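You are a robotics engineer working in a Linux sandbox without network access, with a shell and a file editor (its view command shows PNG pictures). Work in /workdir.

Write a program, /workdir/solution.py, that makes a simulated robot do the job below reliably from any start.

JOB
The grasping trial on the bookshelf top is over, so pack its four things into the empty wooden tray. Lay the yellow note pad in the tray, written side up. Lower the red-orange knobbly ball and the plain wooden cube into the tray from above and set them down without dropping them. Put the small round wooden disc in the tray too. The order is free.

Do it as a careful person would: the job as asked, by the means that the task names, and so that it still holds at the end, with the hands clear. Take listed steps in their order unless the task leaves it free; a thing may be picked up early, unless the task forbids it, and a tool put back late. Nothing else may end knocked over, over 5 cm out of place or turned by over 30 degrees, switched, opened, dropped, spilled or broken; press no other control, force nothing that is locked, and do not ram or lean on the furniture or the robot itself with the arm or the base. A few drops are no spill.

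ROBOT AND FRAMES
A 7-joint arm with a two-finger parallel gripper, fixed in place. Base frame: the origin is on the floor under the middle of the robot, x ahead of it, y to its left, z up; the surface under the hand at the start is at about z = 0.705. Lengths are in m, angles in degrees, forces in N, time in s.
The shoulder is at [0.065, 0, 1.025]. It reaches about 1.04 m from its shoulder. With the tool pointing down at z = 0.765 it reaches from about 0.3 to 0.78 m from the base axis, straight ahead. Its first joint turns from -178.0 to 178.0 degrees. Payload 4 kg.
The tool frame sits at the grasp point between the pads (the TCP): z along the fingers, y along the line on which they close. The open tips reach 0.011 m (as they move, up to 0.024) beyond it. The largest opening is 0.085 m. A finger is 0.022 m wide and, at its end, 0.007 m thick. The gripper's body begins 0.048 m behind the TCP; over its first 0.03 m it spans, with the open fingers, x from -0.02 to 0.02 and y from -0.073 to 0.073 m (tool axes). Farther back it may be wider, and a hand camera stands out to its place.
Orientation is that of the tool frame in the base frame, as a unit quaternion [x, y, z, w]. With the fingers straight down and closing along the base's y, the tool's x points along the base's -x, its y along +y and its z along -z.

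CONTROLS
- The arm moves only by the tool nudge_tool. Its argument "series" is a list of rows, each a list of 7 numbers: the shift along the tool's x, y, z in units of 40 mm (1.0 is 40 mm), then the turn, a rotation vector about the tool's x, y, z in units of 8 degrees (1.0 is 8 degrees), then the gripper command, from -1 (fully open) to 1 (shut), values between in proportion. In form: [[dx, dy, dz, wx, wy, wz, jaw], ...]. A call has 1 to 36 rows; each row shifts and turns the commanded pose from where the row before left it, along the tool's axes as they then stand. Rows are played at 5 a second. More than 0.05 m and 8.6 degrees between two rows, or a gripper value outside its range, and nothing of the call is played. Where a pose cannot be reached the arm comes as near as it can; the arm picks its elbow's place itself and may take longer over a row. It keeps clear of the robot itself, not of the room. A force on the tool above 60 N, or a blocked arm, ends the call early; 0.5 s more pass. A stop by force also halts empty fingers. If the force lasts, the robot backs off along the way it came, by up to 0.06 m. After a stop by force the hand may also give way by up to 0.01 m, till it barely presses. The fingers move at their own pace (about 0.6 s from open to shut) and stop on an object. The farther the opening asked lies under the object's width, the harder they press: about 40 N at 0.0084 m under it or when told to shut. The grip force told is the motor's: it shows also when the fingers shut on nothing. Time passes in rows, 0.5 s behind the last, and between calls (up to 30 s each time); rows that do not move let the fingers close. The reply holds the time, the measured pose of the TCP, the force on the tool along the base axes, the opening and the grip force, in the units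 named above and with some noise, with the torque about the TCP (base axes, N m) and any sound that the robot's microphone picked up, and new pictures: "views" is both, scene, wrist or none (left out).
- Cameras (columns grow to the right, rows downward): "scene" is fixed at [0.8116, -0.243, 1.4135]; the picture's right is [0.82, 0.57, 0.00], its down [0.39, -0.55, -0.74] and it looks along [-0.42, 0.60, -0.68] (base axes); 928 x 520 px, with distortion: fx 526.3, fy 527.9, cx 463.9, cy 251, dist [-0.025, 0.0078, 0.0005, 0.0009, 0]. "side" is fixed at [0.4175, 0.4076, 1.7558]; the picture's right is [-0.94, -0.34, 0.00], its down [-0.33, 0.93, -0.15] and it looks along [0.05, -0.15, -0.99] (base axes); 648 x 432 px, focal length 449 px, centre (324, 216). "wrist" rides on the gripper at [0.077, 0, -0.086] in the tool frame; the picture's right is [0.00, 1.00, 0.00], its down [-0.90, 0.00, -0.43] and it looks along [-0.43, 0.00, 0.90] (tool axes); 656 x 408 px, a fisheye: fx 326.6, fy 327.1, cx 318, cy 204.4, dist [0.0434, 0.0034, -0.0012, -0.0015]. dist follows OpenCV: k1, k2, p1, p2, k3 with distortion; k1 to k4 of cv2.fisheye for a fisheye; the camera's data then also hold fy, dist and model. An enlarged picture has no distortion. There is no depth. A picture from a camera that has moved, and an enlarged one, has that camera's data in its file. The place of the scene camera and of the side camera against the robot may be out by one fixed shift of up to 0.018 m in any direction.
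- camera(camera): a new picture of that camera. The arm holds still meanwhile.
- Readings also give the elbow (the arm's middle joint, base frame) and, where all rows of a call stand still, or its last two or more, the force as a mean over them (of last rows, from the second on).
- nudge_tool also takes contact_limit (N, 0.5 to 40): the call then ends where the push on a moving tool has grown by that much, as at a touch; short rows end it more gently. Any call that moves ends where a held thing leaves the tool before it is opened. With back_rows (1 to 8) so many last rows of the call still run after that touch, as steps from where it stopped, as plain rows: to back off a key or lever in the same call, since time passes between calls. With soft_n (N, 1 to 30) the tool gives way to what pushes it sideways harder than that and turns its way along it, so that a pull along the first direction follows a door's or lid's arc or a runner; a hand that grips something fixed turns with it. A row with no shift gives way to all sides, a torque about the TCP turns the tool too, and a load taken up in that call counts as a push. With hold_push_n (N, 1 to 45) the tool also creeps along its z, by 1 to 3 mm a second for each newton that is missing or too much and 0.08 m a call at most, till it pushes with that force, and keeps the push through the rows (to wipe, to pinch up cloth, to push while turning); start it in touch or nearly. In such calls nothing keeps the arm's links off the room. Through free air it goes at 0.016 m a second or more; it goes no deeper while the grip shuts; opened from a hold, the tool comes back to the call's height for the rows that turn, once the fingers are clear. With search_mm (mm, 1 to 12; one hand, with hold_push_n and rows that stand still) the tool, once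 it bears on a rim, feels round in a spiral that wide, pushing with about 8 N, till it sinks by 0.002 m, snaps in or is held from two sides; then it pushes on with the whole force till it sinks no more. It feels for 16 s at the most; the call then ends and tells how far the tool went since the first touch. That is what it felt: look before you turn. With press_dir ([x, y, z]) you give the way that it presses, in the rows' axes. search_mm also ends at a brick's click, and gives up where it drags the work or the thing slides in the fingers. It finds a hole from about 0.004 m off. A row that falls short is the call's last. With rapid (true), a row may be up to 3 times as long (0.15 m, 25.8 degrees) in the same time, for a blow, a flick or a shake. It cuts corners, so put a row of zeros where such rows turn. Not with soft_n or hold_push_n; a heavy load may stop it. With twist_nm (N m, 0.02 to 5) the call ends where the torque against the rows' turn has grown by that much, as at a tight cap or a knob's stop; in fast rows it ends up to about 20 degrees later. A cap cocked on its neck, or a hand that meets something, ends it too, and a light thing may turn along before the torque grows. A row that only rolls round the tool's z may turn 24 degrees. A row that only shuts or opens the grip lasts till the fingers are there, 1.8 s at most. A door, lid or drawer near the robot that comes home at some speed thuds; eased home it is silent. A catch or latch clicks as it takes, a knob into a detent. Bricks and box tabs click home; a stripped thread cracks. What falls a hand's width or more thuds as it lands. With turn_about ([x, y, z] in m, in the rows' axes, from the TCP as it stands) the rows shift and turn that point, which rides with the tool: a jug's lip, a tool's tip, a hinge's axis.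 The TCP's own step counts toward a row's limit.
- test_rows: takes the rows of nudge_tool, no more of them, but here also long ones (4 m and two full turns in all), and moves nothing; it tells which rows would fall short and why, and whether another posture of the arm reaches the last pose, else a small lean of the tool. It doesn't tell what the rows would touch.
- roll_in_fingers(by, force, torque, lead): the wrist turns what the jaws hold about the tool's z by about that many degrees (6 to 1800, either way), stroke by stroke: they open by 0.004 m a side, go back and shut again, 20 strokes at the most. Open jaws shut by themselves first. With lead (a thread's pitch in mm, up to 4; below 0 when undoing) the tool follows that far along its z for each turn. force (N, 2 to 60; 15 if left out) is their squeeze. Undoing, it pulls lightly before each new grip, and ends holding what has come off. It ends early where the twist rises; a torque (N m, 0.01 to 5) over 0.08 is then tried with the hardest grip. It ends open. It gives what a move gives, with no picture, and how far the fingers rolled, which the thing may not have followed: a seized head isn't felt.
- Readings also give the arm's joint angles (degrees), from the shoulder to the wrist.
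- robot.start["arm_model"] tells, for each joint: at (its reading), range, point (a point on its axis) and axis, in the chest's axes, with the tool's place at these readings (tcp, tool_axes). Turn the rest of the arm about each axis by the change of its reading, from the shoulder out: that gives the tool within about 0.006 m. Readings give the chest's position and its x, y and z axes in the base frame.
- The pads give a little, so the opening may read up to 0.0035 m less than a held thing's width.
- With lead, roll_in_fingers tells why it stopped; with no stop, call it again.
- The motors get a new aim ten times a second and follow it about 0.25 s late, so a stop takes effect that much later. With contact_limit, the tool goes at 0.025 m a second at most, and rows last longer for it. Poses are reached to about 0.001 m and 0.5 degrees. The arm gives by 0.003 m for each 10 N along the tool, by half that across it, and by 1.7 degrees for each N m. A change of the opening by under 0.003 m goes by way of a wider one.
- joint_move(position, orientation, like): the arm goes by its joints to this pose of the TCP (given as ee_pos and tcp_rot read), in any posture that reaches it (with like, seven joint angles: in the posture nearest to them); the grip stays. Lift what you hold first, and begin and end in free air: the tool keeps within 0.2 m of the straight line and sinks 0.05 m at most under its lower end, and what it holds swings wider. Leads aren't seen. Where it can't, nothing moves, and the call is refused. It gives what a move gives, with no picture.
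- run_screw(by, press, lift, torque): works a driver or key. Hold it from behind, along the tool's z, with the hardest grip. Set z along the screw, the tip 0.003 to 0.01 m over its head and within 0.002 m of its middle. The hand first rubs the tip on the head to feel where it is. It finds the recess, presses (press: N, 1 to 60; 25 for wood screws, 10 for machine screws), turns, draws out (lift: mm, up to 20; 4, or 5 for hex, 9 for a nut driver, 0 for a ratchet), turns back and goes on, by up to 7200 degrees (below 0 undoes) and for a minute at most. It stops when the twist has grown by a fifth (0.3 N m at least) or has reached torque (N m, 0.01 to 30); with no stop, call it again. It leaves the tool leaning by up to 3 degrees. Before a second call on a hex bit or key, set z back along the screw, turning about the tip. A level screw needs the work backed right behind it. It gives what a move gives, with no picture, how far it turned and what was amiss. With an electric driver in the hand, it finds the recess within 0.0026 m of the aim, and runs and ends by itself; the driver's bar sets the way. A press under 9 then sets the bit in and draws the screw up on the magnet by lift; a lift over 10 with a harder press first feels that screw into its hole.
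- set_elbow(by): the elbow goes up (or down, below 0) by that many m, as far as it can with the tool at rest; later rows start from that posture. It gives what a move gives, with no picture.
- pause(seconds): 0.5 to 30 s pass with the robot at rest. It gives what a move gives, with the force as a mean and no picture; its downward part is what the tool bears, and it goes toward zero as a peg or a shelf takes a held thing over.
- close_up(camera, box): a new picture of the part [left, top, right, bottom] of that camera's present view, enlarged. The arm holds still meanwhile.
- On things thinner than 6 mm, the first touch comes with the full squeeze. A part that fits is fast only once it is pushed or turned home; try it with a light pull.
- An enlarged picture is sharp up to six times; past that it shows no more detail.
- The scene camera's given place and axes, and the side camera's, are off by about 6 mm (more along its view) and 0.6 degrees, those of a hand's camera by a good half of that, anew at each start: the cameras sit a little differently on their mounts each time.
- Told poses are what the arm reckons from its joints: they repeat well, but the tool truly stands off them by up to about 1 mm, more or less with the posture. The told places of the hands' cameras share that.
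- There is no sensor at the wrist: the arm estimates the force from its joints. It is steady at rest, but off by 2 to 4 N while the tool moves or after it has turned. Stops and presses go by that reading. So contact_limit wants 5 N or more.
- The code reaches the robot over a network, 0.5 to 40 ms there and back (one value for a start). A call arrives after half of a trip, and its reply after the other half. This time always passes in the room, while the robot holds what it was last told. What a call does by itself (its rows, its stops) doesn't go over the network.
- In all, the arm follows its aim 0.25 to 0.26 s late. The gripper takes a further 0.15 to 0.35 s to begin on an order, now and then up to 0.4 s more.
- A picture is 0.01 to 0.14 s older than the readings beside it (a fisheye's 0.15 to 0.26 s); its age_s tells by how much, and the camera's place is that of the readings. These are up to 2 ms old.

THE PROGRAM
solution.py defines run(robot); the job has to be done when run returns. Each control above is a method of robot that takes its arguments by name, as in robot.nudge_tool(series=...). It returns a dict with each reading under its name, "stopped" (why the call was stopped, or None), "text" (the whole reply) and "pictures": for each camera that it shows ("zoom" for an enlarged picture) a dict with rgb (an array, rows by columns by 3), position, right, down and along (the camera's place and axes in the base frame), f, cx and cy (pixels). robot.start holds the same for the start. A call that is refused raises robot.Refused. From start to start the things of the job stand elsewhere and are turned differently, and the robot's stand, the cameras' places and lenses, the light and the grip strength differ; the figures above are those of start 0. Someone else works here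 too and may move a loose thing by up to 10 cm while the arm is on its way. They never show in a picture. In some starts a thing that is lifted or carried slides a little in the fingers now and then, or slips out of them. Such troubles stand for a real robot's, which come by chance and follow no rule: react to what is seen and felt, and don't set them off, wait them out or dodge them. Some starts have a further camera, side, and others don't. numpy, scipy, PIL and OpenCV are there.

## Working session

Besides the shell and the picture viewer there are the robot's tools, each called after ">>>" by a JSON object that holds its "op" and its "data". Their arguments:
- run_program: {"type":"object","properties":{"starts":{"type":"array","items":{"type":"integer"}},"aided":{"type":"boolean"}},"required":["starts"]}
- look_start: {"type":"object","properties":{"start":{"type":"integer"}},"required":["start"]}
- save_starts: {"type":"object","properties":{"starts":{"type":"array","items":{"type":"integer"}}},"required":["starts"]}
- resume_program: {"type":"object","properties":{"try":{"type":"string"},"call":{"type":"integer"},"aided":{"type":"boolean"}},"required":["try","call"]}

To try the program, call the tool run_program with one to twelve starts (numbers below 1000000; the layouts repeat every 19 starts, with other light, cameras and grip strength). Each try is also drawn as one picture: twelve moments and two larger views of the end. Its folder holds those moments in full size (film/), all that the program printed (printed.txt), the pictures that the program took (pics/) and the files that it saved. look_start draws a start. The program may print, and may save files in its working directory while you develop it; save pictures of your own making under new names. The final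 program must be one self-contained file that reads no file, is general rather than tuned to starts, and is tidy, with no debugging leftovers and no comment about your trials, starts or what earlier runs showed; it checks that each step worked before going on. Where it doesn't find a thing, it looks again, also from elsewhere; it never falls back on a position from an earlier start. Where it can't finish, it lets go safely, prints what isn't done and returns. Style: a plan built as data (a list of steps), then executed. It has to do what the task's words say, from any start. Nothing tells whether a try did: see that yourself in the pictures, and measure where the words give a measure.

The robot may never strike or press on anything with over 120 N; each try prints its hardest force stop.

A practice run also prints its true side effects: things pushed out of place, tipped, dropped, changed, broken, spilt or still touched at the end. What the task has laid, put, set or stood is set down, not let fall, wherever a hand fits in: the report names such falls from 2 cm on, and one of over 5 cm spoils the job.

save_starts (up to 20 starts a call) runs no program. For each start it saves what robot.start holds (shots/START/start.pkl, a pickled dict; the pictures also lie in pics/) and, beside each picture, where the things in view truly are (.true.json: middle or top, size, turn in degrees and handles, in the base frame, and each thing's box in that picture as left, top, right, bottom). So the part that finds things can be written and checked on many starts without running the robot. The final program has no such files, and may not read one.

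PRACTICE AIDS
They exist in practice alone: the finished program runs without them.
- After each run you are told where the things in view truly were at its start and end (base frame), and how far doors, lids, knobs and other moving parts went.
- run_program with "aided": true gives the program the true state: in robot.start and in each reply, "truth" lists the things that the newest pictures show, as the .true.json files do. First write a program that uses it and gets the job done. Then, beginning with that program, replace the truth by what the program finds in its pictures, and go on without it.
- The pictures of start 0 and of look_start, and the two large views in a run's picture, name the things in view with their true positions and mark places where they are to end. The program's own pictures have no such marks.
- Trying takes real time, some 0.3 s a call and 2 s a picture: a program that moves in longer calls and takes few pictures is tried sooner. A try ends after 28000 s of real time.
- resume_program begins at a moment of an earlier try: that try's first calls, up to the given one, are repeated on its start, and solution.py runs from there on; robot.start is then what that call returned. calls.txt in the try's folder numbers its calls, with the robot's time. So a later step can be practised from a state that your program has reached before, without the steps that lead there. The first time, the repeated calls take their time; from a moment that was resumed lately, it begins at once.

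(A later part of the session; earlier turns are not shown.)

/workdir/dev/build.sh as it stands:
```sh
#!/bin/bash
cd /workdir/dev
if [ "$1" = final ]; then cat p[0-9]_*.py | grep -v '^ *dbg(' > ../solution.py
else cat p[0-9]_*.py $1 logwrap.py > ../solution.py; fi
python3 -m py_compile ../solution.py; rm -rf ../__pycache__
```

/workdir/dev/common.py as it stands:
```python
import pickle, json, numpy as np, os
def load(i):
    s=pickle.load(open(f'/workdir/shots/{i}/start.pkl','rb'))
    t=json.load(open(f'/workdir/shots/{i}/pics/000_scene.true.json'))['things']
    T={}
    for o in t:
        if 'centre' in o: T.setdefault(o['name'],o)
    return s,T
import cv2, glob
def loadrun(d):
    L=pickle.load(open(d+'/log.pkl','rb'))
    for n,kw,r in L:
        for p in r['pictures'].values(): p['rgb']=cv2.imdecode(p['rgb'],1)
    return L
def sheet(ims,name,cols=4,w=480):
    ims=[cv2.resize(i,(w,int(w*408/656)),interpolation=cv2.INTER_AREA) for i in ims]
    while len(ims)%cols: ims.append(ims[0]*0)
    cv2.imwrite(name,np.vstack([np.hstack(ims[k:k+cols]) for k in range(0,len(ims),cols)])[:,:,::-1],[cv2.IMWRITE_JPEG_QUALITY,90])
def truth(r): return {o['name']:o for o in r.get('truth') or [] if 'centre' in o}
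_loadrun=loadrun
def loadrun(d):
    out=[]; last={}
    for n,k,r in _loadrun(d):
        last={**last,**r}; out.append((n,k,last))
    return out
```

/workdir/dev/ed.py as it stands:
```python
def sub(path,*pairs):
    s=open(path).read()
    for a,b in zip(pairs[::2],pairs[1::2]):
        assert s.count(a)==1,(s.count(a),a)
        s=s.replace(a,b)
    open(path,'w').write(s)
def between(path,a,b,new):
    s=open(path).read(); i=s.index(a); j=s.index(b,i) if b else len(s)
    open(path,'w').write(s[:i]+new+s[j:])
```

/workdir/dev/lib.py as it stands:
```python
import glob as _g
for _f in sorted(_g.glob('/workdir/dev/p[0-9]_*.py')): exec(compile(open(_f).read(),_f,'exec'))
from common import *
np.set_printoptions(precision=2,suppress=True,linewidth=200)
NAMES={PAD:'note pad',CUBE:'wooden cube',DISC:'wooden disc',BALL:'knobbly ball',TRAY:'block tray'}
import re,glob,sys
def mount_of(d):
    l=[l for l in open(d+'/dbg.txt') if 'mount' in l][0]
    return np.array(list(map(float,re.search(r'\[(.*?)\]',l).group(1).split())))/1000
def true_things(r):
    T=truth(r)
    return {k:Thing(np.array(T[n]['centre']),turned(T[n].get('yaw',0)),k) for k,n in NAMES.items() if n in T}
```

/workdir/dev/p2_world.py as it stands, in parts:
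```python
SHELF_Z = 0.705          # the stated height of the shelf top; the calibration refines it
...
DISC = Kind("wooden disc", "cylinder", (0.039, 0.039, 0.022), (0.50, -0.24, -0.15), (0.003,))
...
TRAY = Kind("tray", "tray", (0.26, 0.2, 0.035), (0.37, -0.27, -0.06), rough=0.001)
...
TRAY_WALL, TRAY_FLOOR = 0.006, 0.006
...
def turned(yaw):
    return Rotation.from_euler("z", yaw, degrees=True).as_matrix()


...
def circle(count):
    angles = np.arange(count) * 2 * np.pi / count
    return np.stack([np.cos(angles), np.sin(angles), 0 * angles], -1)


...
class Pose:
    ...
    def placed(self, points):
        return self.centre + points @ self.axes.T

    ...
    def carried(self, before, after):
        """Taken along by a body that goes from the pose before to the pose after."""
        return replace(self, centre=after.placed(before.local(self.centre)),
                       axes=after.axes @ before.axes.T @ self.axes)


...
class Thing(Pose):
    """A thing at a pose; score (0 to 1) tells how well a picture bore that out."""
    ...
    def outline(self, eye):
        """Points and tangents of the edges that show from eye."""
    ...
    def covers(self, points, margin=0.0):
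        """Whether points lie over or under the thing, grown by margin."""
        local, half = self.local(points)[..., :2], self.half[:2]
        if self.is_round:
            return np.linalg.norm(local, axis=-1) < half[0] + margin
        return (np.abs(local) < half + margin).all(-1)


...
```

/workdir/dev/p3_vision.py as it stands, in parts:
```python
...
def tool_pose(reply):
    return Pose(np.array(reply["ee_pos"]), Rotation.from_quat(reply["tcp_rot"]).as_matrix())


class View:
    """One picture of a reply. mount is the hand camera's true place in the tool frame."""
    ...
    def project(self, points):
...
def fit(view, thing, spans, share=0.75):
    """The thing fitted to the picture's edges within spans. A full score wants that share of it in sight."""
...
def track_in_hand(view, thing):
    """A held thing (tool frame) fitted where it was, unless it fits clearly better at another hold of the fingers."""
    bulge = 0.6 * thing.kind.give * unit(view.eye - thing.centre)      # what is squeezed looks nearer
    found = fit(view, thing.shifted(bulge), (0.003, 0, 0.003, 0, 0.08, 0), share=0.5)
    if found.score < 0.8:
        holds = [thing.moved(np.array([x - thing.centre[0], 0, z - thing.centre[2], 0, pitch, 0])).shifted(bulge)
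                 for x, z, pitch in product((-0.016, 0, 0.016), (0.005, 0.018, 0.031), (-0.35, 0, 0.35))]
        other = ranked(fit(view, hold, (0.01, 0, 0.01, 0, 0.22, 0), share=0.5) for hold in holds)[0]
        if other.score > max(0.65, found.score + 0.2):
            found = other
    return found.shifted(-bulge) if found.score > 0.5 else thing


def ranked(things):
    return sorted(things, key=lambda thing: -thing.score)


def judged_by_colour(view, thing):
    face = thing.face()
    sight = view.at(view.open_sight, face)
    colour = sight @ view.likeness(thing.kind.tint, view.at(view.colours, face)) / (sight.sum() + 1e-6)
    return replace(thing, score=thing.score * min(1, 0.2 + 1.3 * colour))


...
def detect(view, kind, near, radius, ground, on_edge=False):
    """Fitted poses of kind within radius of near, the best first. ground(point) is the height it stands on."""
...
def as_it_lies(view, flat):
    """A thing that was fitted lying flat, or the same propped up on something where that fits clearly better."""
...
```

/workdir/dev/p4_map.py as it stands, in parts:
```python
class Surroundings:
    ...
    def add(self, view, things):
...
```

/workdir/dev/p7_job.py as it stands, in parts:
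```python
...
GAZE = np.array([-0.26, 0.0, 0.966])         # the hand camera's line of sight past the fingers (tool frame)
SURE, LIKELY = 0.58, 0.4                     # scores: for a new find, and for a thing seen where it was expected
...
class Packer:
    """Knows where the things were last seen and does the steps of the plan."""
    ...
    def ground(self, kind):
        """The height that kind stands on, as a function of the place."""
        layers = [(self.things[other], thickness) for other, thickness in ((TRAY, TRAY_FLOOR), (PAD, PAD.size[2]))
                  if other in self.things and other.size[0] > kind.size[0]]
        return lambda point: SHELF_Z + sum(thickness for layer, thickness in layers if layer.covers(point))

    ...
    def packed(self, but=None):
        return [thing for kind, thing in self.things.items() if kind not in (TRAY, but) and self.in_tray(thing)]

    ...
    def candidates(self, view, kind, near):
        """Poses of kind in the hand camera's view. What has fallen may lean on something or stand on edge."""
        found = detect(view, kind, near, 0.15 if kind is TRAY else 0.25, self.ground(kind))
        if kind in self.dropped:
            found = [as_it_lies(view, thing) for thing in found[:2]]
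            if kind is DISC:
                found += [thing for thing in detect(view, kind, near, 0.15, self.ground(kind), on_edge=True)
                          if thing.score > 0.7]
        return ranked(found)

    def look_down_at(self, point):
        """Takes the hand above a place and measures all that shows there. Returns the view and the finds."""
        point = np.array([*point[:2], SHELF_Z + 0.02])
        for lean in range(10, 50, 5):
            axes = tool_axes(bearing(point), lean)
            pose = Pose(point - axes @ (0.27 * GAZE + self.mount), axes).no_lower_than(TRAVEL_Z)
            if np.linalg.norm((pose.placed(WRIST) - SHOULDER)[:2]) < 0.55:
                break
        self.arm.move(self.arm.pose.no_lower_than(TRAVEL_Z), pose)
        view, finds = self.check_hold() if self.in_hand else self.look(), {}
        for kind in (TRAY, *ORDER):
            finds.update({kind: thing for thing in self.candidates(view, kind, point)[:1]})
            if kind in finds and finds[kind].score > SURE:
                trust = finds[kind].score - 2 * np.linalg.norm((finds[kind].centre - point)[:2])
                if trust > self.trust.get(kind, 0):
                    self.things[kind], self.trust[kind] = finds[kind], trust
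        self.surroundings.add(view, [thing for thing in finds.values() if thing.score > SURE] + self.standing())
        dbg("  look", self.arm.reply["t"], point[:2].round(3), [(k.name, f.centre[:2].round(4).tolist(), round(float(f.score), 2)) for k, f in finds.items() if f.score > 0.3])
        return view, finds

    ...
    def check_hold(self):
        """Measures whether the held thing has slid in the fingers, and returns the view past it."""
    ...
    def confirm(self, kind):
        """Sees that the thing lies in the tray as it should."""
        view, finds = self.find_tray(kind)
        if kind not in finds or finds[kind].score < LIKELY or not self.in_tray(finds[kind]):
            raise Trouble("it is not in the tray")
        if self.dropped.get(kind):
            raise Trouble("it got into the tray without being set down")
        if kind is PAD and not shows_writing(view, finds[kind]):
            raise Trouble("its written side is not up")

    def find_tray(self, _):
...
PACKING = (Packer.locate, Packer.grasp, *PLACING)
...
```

>>> {"op": "run_program", "data": {"starts": [200,202,203,205,206], "aided": true}}

```text
start 200: the program ran to its end; ended at 350 s after 188 calls; force stops 0; side effects: none; picture: runs/016_start200/film.png
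truly, at the start (base frame, m): note pad middle [0.558, 0.009, 0.71], turned -125.0 degrees; block tray top [0.35, 0.593, 0.71], turned 126.0 degrees; knobbly ball middle [0.207, 0.46, 0.736]; wooden cube middle [0.228, 0.351, 0.73], turned -36.0 degrees; wooden disc middle [0.399, 0.25, 0.716], turned 134.0 degrees; block tray middle [0.35, 0.593, 0.722], turned 126.0 degrees; square peg middle [0.099, 0.679, 0.742], turned -55.0 degrees; square peg middle [0.021, 0.714, 0.742], turned -25.0 degrees; book middle [0.246, 0.426, 0.633], turned -44.0 degrees; book middle [0.248, 0.428, 0.6], turned -45.0 degrees
truly, at the end (base frame, m): note pad middle [0.35, 0.529, 0.716], turned -53.0 degrees; block tray top [0.35, 0.593, 0.71], turned 126.0 degrees; knobbly ball middle [0.35, 0.665, 0.742]; wooden cube middle [0.421, 0.575, 0.736], turned -143.0 degrees; wooden disc middle [0.282, 0.614, 0.722], turned 155.0 degrees; block tray middle [0.35, 0.593, 0.722], turned 126.0 degrees; book middle [0.246, 0.426, 0.633], turned -44.0 degrees; square peg middle [0.099, 0.679, 0.742], turned -55.0 degrees; book middle [0.248, 0.428, 0.6], turned -45.0 degrees; book middle [0.241, 0.424, 0.573], turned -45.0 degrees; book middle [0.244, 0.425, 0.556], turned -44.0 degrees; square peg middle [0.021, 0.714, 0.742], turned -25.0 degrees; book middle [0.237, 0.42, 0.533], turned -45.0 degrees; marker cap middle [0.601, 0.567, 1.217], turned 45.0 degrees; book middle [0.235, 0.417, 0.505], turned -44.0 degrees; power adapter middle [0.625, 0.296, 0.716], turned -19.0 degrees
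truly, parts that move: joystick turns from -20 (shut) to 20 (open) degrees: -0 at the start, -0 to -0 on the way, -0 at the end; controller power button slides from 0 (shut) to 2 (open) mm: -0 at the start, -0 to -0 on the way, -0 at the end; controller auto button slides from 0 (shut) to 2 (open) mm: -0 at the start, -0 to -0 on the way, -0 at the end; controller zero button slides from 0 (shut) to 2 (open) mm: -0 at the start, -0 to -0 on the way, -0 at the end; supply power button slides from 0 (shut) to 2 (open) mm: -0 at the start, -0 to -0 on the way, -0 at the end
carr  pad 50 DROP; gras  pad 66 it has moved; carr disc 140 DROP; carr cube 215 DROP; carr ball 290 DROP; All four things are in the tray.
cpu 108.7

start 202: the program ran to its end; ended at 763 s after 381 calls; force stops 0; side effects: none; picture: runs/016_start202/film.png
truly, at the start (base frame, m): note pad middle [0.629, 0.012, 0.71], turned 65.0 degrees; block tray top [0.433, 0.538, 0.71], turned -53.0 degrees; knobbly ball middle [0.277, 0.46, 0.736]; wooden cube middle [0.414, 0.22, 0.73], turned 102.0 degrees; wooden disc middle [0.363, 0.383, 0.716], turned -22.0 degrees; block tray middle [0.433, 0.538, 0.722], turned -53.0 degrees; axis sketch middle [0.516, 0.159, 0.705], its own corners [[0.43, 0.172, 0.705], [0.531, 0.073, 0.705], [0.602, 0.147, 0.705], [0.501, 0.245, 0.705]], 100% lying open; joystick middle [0.765, -0.074, 0.793], turned to -0.0 degrees (shut -20.0, open 20.0); barrel plug middle [0.678, 0.101, 0.71], turned -94.0 degrees; adapter lead middle [0.683, 0.172, 0.71]; controller power button middle [0.792, -0.003, 0.751], slid to -0.0 (shut 0.0, open 0.002); controller auto button middle [0.808, -0.015, 0.751], slid to -0.0 (shut 0.0, open 0.002);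 joystick controller middle [0.788, -0.042, 0.734], turned -36.0 degrees; controller zero button middle [0.824, -0.026, 0.751], slid to -0.0 (shut 0.0, open 0.002)
truly, at the end (base frame, m): note pad middle [0.429, 0.466, 0.716], turned 127.0 degrees; block tray top [0.433, 0.538, 0.71], turned -53.0 degrees; knobbly ball middle [0.432, 0.611, 0.742]; wooden cube middle [0.503, 0.52, 0.736], turned 127.0 degrees; wooden disc middle [0.366, 0.558, 0.73], turned -52.0 degrees; block tray middle [0.433, 0.538, 0.722], turned -53.0 degrees; square peg middle [0.058, 0.567, 0.742], turned -55.0 degrees; power adapter middle [0.696, 0.296, 0.716], turned -19.0 degrees; axis sketch middle [0.516, 0.159, 0.705], its own corners [[0.43, 0.172, 0.705], [0.531, 0.073, 0.705], [0.602, 0.147, 0.705], [0.501, 0.245, 0.705]], 100% lying open; book middle [0.306, 0.417, 0.505], turned -44.0 degrees; board marker middle [0.537, 0.719, 1.217], turned 45.0 degrees; marker cap middle [0.672, 0.567, 1.217], turned 45.0 degrees; marker cap middle [0.496, 0.76, 1.217], turned 45.0 degrees; book middle [0.308, 0.419, 0.484], turned -45.0 degrees; board marker middle [0.668, 0.604, 1.217], turned -135.0 degrees; book middle [0.503, 0.222, 0.568], turned -50.0 degrees
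truly, parts that move: joystick turns from -20 (shut) to 20 (open) degrees: -0 at the start, -0 to -0 on the way, -0 at the end; controller power button slides from 0 (shut) to 2 (open) mm: -0 at the start, -0 to -0 on the way, -0 at the end; controller auto button slides from 0 (shut) to 2 (open) mm: -0 at the start, -0 to -0 on the way, -0 at the end; controller zero button slides from 0 (shut) to 2 (open) mm: -0 at the start, -0 to -0 on the way, -0 at the end; supply power button slides from 0 (shut) to 2 (open) mm: -0 at the start, -0 to -0 on the way, -0 at the end
carr  pad 52 DROP; gras  pad 67 it has moved; carr disc 130 DROP; gras disc 173 ething on its way down; gras disc 217  have no room round it; gras disc 254  have no room round it; carr cube 289 DROP; carr ball 352 DROP; conf disc 395 it is not in the tray; conf disc 440 it is not in the tray; loca disc 479  is nowhere to be seen; loca disc 520  is nowhere to be seen; loca disc 560  is nowhere to be seen; conf disc 571 it is not in the tray; loca disc 615  is nowhere to be seen; loca disc 658  is nowhere to be seen; loca disc 703  is nowhere to be seen; loca disc 744  is nowhere to be seen; conf disc 755 it is not in the tray; Not done: the wooden disc (it is not in the tray).
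cpu 292.3

start 203: the program ran to its end; ended at 519 s after 287 calls; force stops 0; side effects: none; picture: runs/016_start203/film.png
truly, at the start (base frame, m): note pad middle [0.641, 0.068, 0.71], turned 164.0 degrees; block tray top [0.42, 0.649, 0.71], turned 43.0 degrees; knobbly ball middle [0.277, 0.531, 0.736]; wooden cube middle [0.31, 0.436, 0.73], turned -85.0 degrees; wooden disc middle [0.393, 0.338, 0.716], turned -79.0 degrees; block tray middle [0.42, 0.649, 0.722], turned 43.0 degrees; square peg middle [0.047, 0.759, 0.742], turned -55.0 degrees; square peg middle [-0.031, 0.794, 0.742], turned -25.0 degrees
truly, at the end (base frame, m): note pad middle [0.428, 0.588, 0.716], turned -56.0 degrees; block tray top [0.421, 0.648, 0.71], turned 43.0 degrees; knobbly ball middle [0.43, 0.713, 0.742]; wooden cube middle [0.464, 0.631, 0.743], turned -142.0 degrees; wooden disc middle [0.347, 0.643, 0.722], turned 152.0 degrees; block tray middle [0.421, 0.648, 0.722], turned 43.0 degrees; square peg middle [0.047, 0.759, 0.742], turned -55.0 degrees; book middle [0.308, 0.489, 0.484], turned -45.0 degrees; power adapter middle [0.696, 0.367, 0.716], turned -19.0 degrees; axis sketch middle [0.516, 0.23, 0.705], its own corners [[0.43, 0.243, 0.705], [0.531, 0.144, 0.705], [0.602, 0.217, 0.705], [0.501, 0.316, 0.705]], 100% lying open; book middle [0.503, 0.293, 0.568], turned -50.0 degrees; book middle [0.484, 0.299, 0.548], turned -45.0 degrees
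truly, parts that move: joystick turns from -20 (shut) to 20 (open) degrees: -0 at the start, -0 to -0 on the way, -0 at the end; controller power button slides from 0 (shut) to 2 (open) mm: -0 at the start, -0 to -0 on the way, -0 at the end; controller auto button slides from 0 (shut) to 2 (open) mm: -0 at the start, -0 to -0 on the way, -0 at the end; controller zero button slides from 0 (shut) to 2 (open) mm: -0 at the start, -0 to -0 on the way, -0 at the end; supply power button slides from 0 (shut) to 2 (open) mm: -0 at the start, -0 to -0 on the way, -0 at the end
gras  pad 35 it has moved; carr  pad 83 DROP; carr disc 173 DROP; gras disc 211  have no room round it; gras disc 250  have no room round it; gras disc 287  have no room round it; carr cube 326 DROP; set_ cube 340 wn on the tray's floor; set_ cube 355 wn on the tray's floor; carr ball 415 DROP; conf disc 459 it is not in the tray; All four things are in the tray.
cpu 189.9

start 205: the program ran to its end; ended at 369 s after 195 calls; force stops 0; side effects: none; picture: runs/016_start205/film.png
truly, at the start (base frame, m): note pad middle [0.611, 0.023, 0.71], turned 42.0 degrees; block tray top [0.464, 0.602, 0.71], turned 119.0 degrees; knobbly ball middle [0.277, 0.46, 0.736]; wooden cube middle [0.306, 0.329, 0.73], turned 109.0 degrees; wooden disc middle [0.527, 0.345, 0.716], turned -54.0 degrees; block tray middle [0.464, 0.602, 0.722], turned 119.0 degrees; square peg middle [0.139, 0.596, 0.742], turned -55.0 degrees; square peg middle [0.061, 0.631, 0.742], turned -25.0 degrees
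truly, at the end (base frame, m): note pad middle [0.452, 0.531, 0.716], turned 119.0 degrees; block tray top [0.464, 0.602, 0.71], turned 119.0 degrees; knobbly ball middle [0.471, 0.673, 0.742]; wooden cube middle [0.532, 0.576, 0.736], turned 169.0 degrees; wooden disc middle [0.397, 0.644, 0.722], turned 124.0 degrees; block tray middle [0.464, 0.602, 0.722], turned 119.0 degrees; square peg middle [0.139, 0.596, 0.742], turned -55.0 degrees; book middle [0.319, 0.428, 0.6], turned -45.0 degrees; book middle [0.312, 0.424, 0.573], turned -45.0 degrees; book middle [0.315, 0.425, 0.556], turned -44.0 degrees; book middle [0.308, 0.42, 0.533], turned -45.0 degrees; square peg middle [0.061, 0.631, 0.742], turned -25.0 degrees; power adapter middle [0.696, 0.296, 0.716], turned -19.0 degrees; book middle [0.306, 0.417, 0.505], turned -44.0 degrees; marker cap middle [0.672, 0.567, 1.217], turned 45.0 degrees; axis sketch middle [0.516, 0.159, 0.705], its own corners [[0.43, 0.172, 0.705], [0.531, 0.073, 0.705], [0.602, 0.147, 0.705], [0.501, 0.245, 0.705]], 100% lying open
truly, parts that move: joystick turns from -20 (shut) to 20 (open) degrees: -0 at the start, -0 to -0 on the way, -0 at the end; controller power button slides from 0 (shut) to 2 (open) mm: -0 at the start, -0 to -0 on the way, -0 at the end; controller auto button slides from 0 (shut) to 2 (open) mm: -0 at the start, -0 to -0 on the way, -0 at the end; supply power button slides from 0 (shut) to 2 (open) mm: -0 at the start, -0 to -0 on the way, -0 at the end; controller zero button slides from 0 (shut) to 2 (open) mm: -0 at the start, -0 to -0 on the way, -0 at the end
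carr  pad 47 DROP; carr disc 121 DROP; carr cube 215 DROP; carr ball 311 DROP; All four things are in the tray.
cpu 124.3

start 206: the program ran to its end; ended at 1735 s after 653 calls; force stops 0; side effects: ball on the floor; wooden disc was let fall 5 cm into its place; picture: runs/016_start206/film.png
truly, at the start (base frame, m): note pad middle [0.593, -0.022, 0.71], turned 162.0 degrees; block tray top [0.424, 0.54, 0.71], turned -57.0 degrees; knobbly ball middle [0.242, 0.425, 0.736]; wooden cube middle [0.305, 0.342, 0.73], turned 123.0 degrees; wooden disc middle [0.375, 0.289, 0.716], turned -129.0 degrees; block tray middle [0.424, 0.54, 0.722], turned -57.0 degrees; axis sketch middle [0.481, 0.124, 0.705], its own corners [[0.394, 0.137, 0.705], [0.496, 0.038, 0.705], [0.567, 0.111, 0.705], [0.466, 0.21, 0.705]], 100% lying open; power adapter middle [0.661, 0.26, 0.716], turned -19.0 degrees; book middle [0.284, 0.393, 0.6], turned -45.0 degrees; marker cap middle [0.637, 0.531, 1.217], turned 45.0 degrees; adapter lead middle [0.647, 0.137, 0.71]; board marker middle [0.678, 0.49, 1.217], turned 45.0 degrees; book middle [0.483, 0.193, 0.588], turned -40.0 degrees; board marker middle [0.633, 0.569, 1.217], turned -135.0 degrees; marker cap middle [0.669, 0.533, 1.217], turned -135.0 degrees; book middle [0.276, 0.388, 0.573], turned -45.0 degrees
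truly, at the end (base frame, m): note pad middle [0.422, 0.476, 0.716], turned -57.0 degrees; block tray top [0.424, 0.54, 0.71], turned -57.0 degrees; knobbly ball middle [0.723, 0.15, 0.031]; wooden cube middle [0.494, 0.516, 0.736], turned -8.0 degrees; wooden disc middle [0.393, 0.601, 0.73], turned -65.0 degrees; block tray middle [0.424, 0.54, 0.722], turned -57.0 degrees; book middle [0.284, 0.393, 0.6], turned -45.0 degrees; book middle [0.276, 0.388, 0.573], turned -45.0 degrees; book middle [0.279, 0.39, 0.556], turned -45.0 degrees; board marker middle [0.502, 0.683, 1.217], turned 45.0 degrees; book middle [0.273, 0.385, 0.533], turned -46.0 degrees; power adapter middle [0.661, 0.26, 0.716], turned -19.0 degrees; square peg middle [0.045, 0.62, 0.742], turned -55.0 degrees; marker cap middle [0.637, 0.531, 1.217], turned 45.0 degrees; board marker middle [0.633, 0.569, 1.217], turned -135.0 degrees; book middle [0.271, 0.381, 0.505], turned -44.0 degrees
truly, parts that move: joystick turns from -20 (shut) to 20 (open) degrees: -0 at the start, -0 to -0 on the way, -0 at the end; controller power button slides from 0 (shut) to 2 (open) mm: -0 at the start, -0 to -0 on the way, -0 at the end; controller auto button slides from 0 (shut) to 2 (open) mm: -0 at the start, -0 to -0 on the way, -0 at the end; controller zero button slides from 0 (shut) to 2 (open) mm: -0 at the start, -0 to -0 on the way, -0 at the end; supply power button slides from 0 (shut) to 2 (open) mm: -0 at the start, -0 to -0 on the way, -0 at the end; kitchen scale tare button slides from 0 (shut) to 2 (open) mm: -0 at the start, -0 to -0 on the way, -0 at the end
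carr  pad 48 DROP; carr disc 124 DROP; gras disc 168 it has moved; gras disc 222 it has moved; gras disc 301 it has moved; carr cube 331 DROP; carr ball 402 DROP; loca ball 462  is nowhere to be seen; loca ball 526  is nowhere to be seen; loca ball 589  is nowhere to be seen; conf disc 602 it is not in the tray; conf ball 613 it is not in the tray; gras disc 666 it has moved; gras disc 733 it has moved; gras disc 813 it has moved; gras disc 863 it has moved; loca ball 929  is nowhere to be seen; loca ball 995  is nowhere to be seen; loca ball 1057  is nowhere to be seen; loca ball 1117  is nowhere to be seen; conf disc 1130 it is not in the tray; conf ball 1142 it is not in the tray; loca disc 1247  is nowhere to be seen; gras disc 1311 it has moved; gras disc 1389 it has moved; gras disc 1451 it has moved; loca ball 1512  is nowhere to be seen; loca ball 1576  is nowhere to be seen; loca ball 1642  is nowhere to be seen; loca ball 1710  is nowhere to be seen; conf disc 1723 it is not in the tray; conf ball 1735 it is not in the tray; Not done: the wooden disc (it is not in the tray).
Not done: the knobbly ball (it is not in the tray).
cpu 955.3
```

```bash
cd /workdir/dev; cat > t_edge.py <<'EOF'
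from lib import *
ims=[]
for d in sys.argv[1:]:
    L=pickle.load(open(d+'/log.pkl','rb')); m=mount_of(d); seen=set(); cur={}; cnt=0
    for n,k,r in L:
        cur={**cur,**r}; r=cur
        if n!='camera' or k['camera']!='wrist' or r['ee_pos'][2]<0.84 or r['opening']<0.08: continue
        T=truth(r); o=T.get('wooden disc')
        if not o or not 20<(o.get('tilt') or 0)<160: continue
        tool=tool_pose(r); aim=tool.placed(m+0.27*GAZE); c=np.array(o['centre'])
        key=(tuple((c/0.02).round()),tuple((aim/0.05).round()))
        if np.linalg.norm((c-aim)[:2])>0.09 or key in seen or cnt>3: continue
        seen.add(key); cnt+=1
        r=dict(r); p=dict(r['pictures']['wrist']); p['rgb']=cv2.imdecode(p['rgb'],1); r['pictures']={'wrist':p}
        v=View(r,'wrist',m); tray=true_things(r).get(TRAY)
        g=lambda p: SHELF_Z+(TRAY_FLOOR if tray and tray.covers(p) else 0)
        E=detect(v,DISC,aim,0.15,g,on_edge=True); F=[as_it_lies(v,f) for f in detect(v,DISC,aim,0.25,g)[:2]]
        at=ranked(fit(v,Thing(c,turned(y),DISC,on_edge=True),(0.004,0.004,0,0,0,0.15)) for y in range(0,180,15))[0]
        f=lambda X:[(round(float(e.score),2),int(np.linalg.norm((e.centre-c)[:2])*1000)) for e in X[:2]]
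        print(d[-12:],r['t'],o['tilt'],'edge',f(E),'other',f(F),'at truth %.2f %.2f'%(at.score,judged_by_colour(v,at).score))
        im=p['rgb'].copy(); u=v.project(c).astype(int); im=np.pad(im,((70,70),(70,70),(0,0)))[u[1]:u[1]+140,u[0]:u[0]+140]; im=cv2.resize(im,None,fx=2,fy=2)
        for q in v.project(at.outline(v.eye)[0]): cv2.circle(im,tuple(((q-u+70)*2+.5).astype(int).tolist()),1,(0,255,0),-1)
        ims.append(im)
while len(ims)%6: ims.append(ims[0]*0)
cv2.imwrite('v1.jpg',np.vstack([np.hstack(ims[i:i+6]) for i in range(0,len(ims),6)])[:,:,::-1])
EOF
python3 t_edge.py ../runs/016_start20{2,3,6} ../runs/013_start20{0,2,3}; awk '/INJECTED DROP wooden cube/{f=1} f' ../runs/016_start203/dbg.txt | grep -E 'hold|down' | head -14 | cut -c1-80; awk '/INJECTED DROP wooden disc/{f=1} f' ../runs/016_start203/dbg.txt | grep -E '  grasp' | head -3;  awk '/INJECTED DROP wooden disc/{f=1} f' ../runs/016_start202/dbg.txt | grep -E '  grasp|stage' | head -9
```

```text
016_start202 137.3 61 edge [(0.41, 8), (0.41, 8)] other [(0.91, 0), (0.91, 0)] at truth 0.59 0.53
016_start202 187.1 90 edge [(0.9, 1), (0.52, 9)] other [(0.63, 6), (0.63, 6)] at truth 0.90 0.90
016_start202 191.4 90 edge [(0.9, 2), (0.9, 2)] other [(0.67, 5), (0.67, 5)] at truth 0.91 0.91
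016_start202 320.6 90 edge [(0.85, 0), (0.85, 0)] other [(0.53, 6), (0.21, 60)] at truth 0.85 0.85
016_start206 128.3 90 edge [(0.55, 0), (0.19, 96)] other [(0.25, 6), (0.21, 281)] at truth 0.55 0.55
016_start206 174.2 90 edge [(0.57, 0), (0.18, 95)] other [(0.24, 7), (0.21, 281)] at truth 0.57 0.57
016_start206 371.3 90 edge [(0.58, 0), (0.34, 137)] other [(0.3, 135), (0.26, 123)] at truth 0.58 0.58
016_start206 405.2 90 edge [(0.56, 1), (0.4, 126)] other [(0.32, 137), (0.27, 124)] at truth 0.59 0.56
013_start200 135.8 90 edge [(0.92, 1), (0.3, 61)] other [(0.56, 5), (0.31, 226)] at truth 0.93 0.93
013_start202 130.4 90 edge [(0.93, 1), (0.93, 1)] other [(0.52, 8), (0.28, 243)] at truth 0.93 0.93
013_start202 166.3 90 edge [(0.9, 1), (0.89, 1)] other [(0.52, 7), (0.21, 244)] at truth 0.91 0.91
013_start202 182.8 90 edge [(0.95, 1), (0.34, 144)] other [(0.48, 5), (0.19, 234)] at truth 0.95 0.95
013_start202 387.8 90 edge [(0.89, 1), (0.4, 8)] other [(0.48, 7), (0.19, 31)] at truth 0.89 0.89
013_start203 141.1 43 edge [(0.44, 6), (0.39, 32)] other [(0.96, 0), (0.96, 0)] at truth 0.59 0.59
013_start203 162.2 90 edge [(0.93, 1), (0.57, 9)] other [(0.47, 8), (0.18, 67)] at truth 0.93 0.93
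013_start203 165.5 90 edge [(0.94, 0), (0.94, 0)] other [(0.47, 6), (0.34, 242)] at truth 0.94 0.94
013_start203 173.2 90 edge [(0.83, 1), (0.83, 1)] other [(0.5, 1), (0.46, 9)] at truth 0.83 0.83
  hold 328.7 [-2.6 -0.1  6.3] 18.4 0.81 0.0529
  hold 333.9 [-2.6 -0.1  6.3] 18.4 0.81 0.0524
set_down wooden cube 337.1
  hold 337.1 [-2.6 -0.1  6.3] 18.4 0.81 0.0513
  hold 340.6 [-2.6 -0.1  6.3] 18.4 0.81 0.0508
  down True 0.0357 [ 0.0008 -0.0005  0.0357]
TROUBLE it did not come down on the tray's floor
  hold 343.5 [-2.6 -0.1  6.3] 18.4 0.81 0.0508
  hold 348.5 [-2.6 -0.1  6.3] 18.4 0.81 0.0508
set_down wooden cube 351.6
  hold 351.6 [-2.6 -0.1  6.3] 18.4 0.81 0.0508
  hold 355.2 [-2.6 -0.1  6.3] 18.4 0.81 0.0508
  down True 0.0355 [-0.0003  0.0004  0.0355]
TROUBLE it did not come down on the tray's floor
  grasp [0.3243 0.5055 0.7323] 120 12 -0.0029
  grasp [0.3243 0.5055 0.7323] 120 12 -0.0029
  grasp [0.3243 0.5055 0.7323] 120 12 -0.0029
  grasp [0.3376 0.4344 0.7343] 177 -23 0.0058
  grasp [0.3376 0.4344 0.7343] 177 -23 0.0058
  grasp [0.3376 0.4344 0.7343] 177 -23 0.0058
  grasp [0.3377 0.4345 0.7342] 172 -28 0.0053
  grasp [0.3377 0.4345 0.7342] 172 -28 0.0053
  stage 168.5 [ 0.  -0.1  1.4] [ 28.9 -41.   65.7] 0.79
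  stage 170.2 [ 0.6  0.4 -0.4] [ 24.3 -34.9  58.4] 0.79
  grasp [0.3286 0.4519 0.7305] 59 0 -0.0213
  grasp [0.3286 0.4519 0.7305] 59 0 -0.0213
```

View /workdir/dev/v1.jpg

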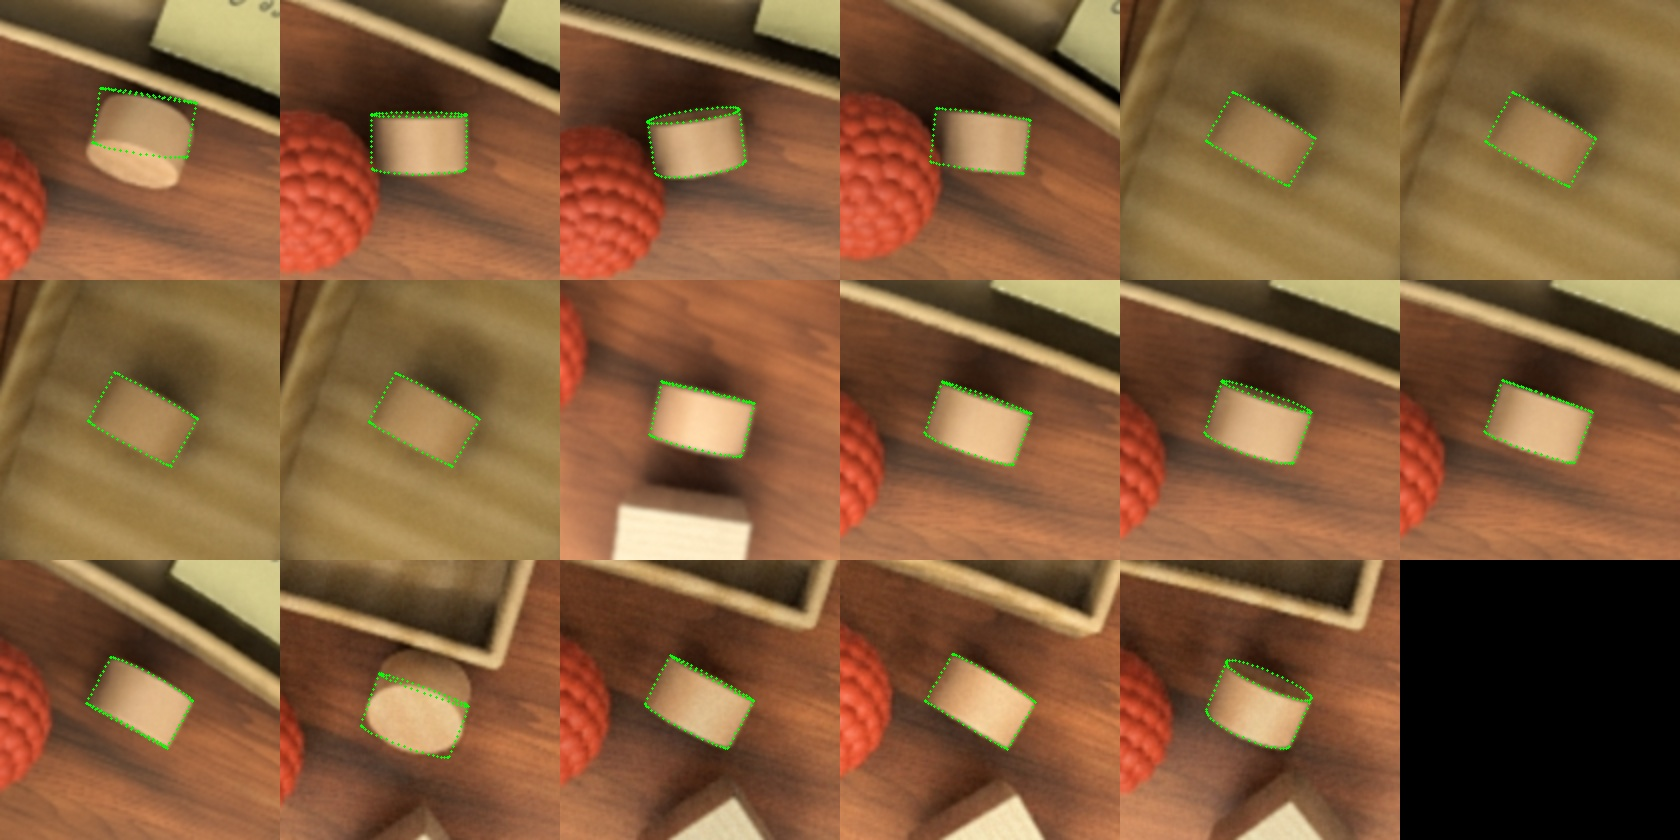

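```bash
cd /workdir/dev; grep -B3 'TROUBLE it has moved' ../runs/016_start206/dbg.txt | grep -E 'grasp \[|stage' | head -4; python3 - <<'EOF'
from ed import *
sub('p7_job.py','''        if kind in self.dropped:
            found = [as_it_lies(view, thing) for thing in found[:2]]
            if kind is DISC:
                found += [thing for thing in detect(view, kind, near, 0.15, self.ground(kind), on_edge=True)
                          if thing.score > 0.7]
''','''        if self.dropped.get(kind):
            found = [as_it_lies(view, thing) for thing in found[:2]]
        if kind is DISC and kind in self.dropped:
            found += detect(view, kind, self.things[TRAY].centre, 0.22, self.ground(kind), on_edge=True)
''','''        self.check_hold()
        lifted''','''        self.check_hold()
        if self.in_hand.score < LIKELY:      # it may hang lower than is known
            height += 0.03
        lifted''')
sub('p3_vision.py','if found.score > 0.5 else thing','if found.score > 0.5 else replace(thing, score=found.score)')
EOF
cat > inj_move.py <<'EOF'


# ---- development only: falsifies where the program believes the thing, and later the tray, to be ----
import sys as _sys, random as _random, zlib as _zlib
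_rng = _random.Random(); _done = set()
def _shift(p, kinds, about, lo=0.01):
    a = _rng.uniform(0, 360); r = _rng.uniform(lo, 0.1)
    before = Pose(about.centre, np.eye(3)); after = Pose(about.centre + turned(a) @ [r, 0, 0], turned(_rng.uniform(-15, 15)))
    for k in kinds: p.things[k] = p.things[k].carried(before, after)
    dbg('INJECTED SHIFT', [k.name for k in kinds], round(r, 3), round(a))
_grasp, _carry = Packer.grasp, Packer.carry
def grasp(p, kind):
    if ('g', kind) not in _done:
        _done.add(('g', kind)); _shift(p, [kind], p.things[kind])
    _grasp(p, kind)
def carry(p, kind):
    if ('c', kind) not in _done:
        _done.add(('c', kind)); _shift(p, [TRAY] + [t.kind for t in p.packed(but=kind)], p.things[TRAY])
    _carry(p, kind)
PLACING = (carry, *PLACING[1:]); PACKING = (Packer.locate, grasp, *PLACING)
_run0 = run
def run(robot):
    _rng.seed(_zlib.crc32(robot.start['pictures']['scene']['rgb'].tobytes()))
    robot.start['pictures'].pop('side', None)
    _run0(robot)
EOF
./build.sh inj_move.py
```

```text
  grasp [-0.135   0.6946  0.7316] 45 6 0.0082
  stage 168.5 [3.2 0.6 0. ] [-6.3  2.  82.5] 0.37
  grasp [-0.1339  0.6953  0.7331] 44 24 0.0044
  stage 222.2 [ 1.3 -0.8  0. ] [-33.7   3.1  76.9] 0.49
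```

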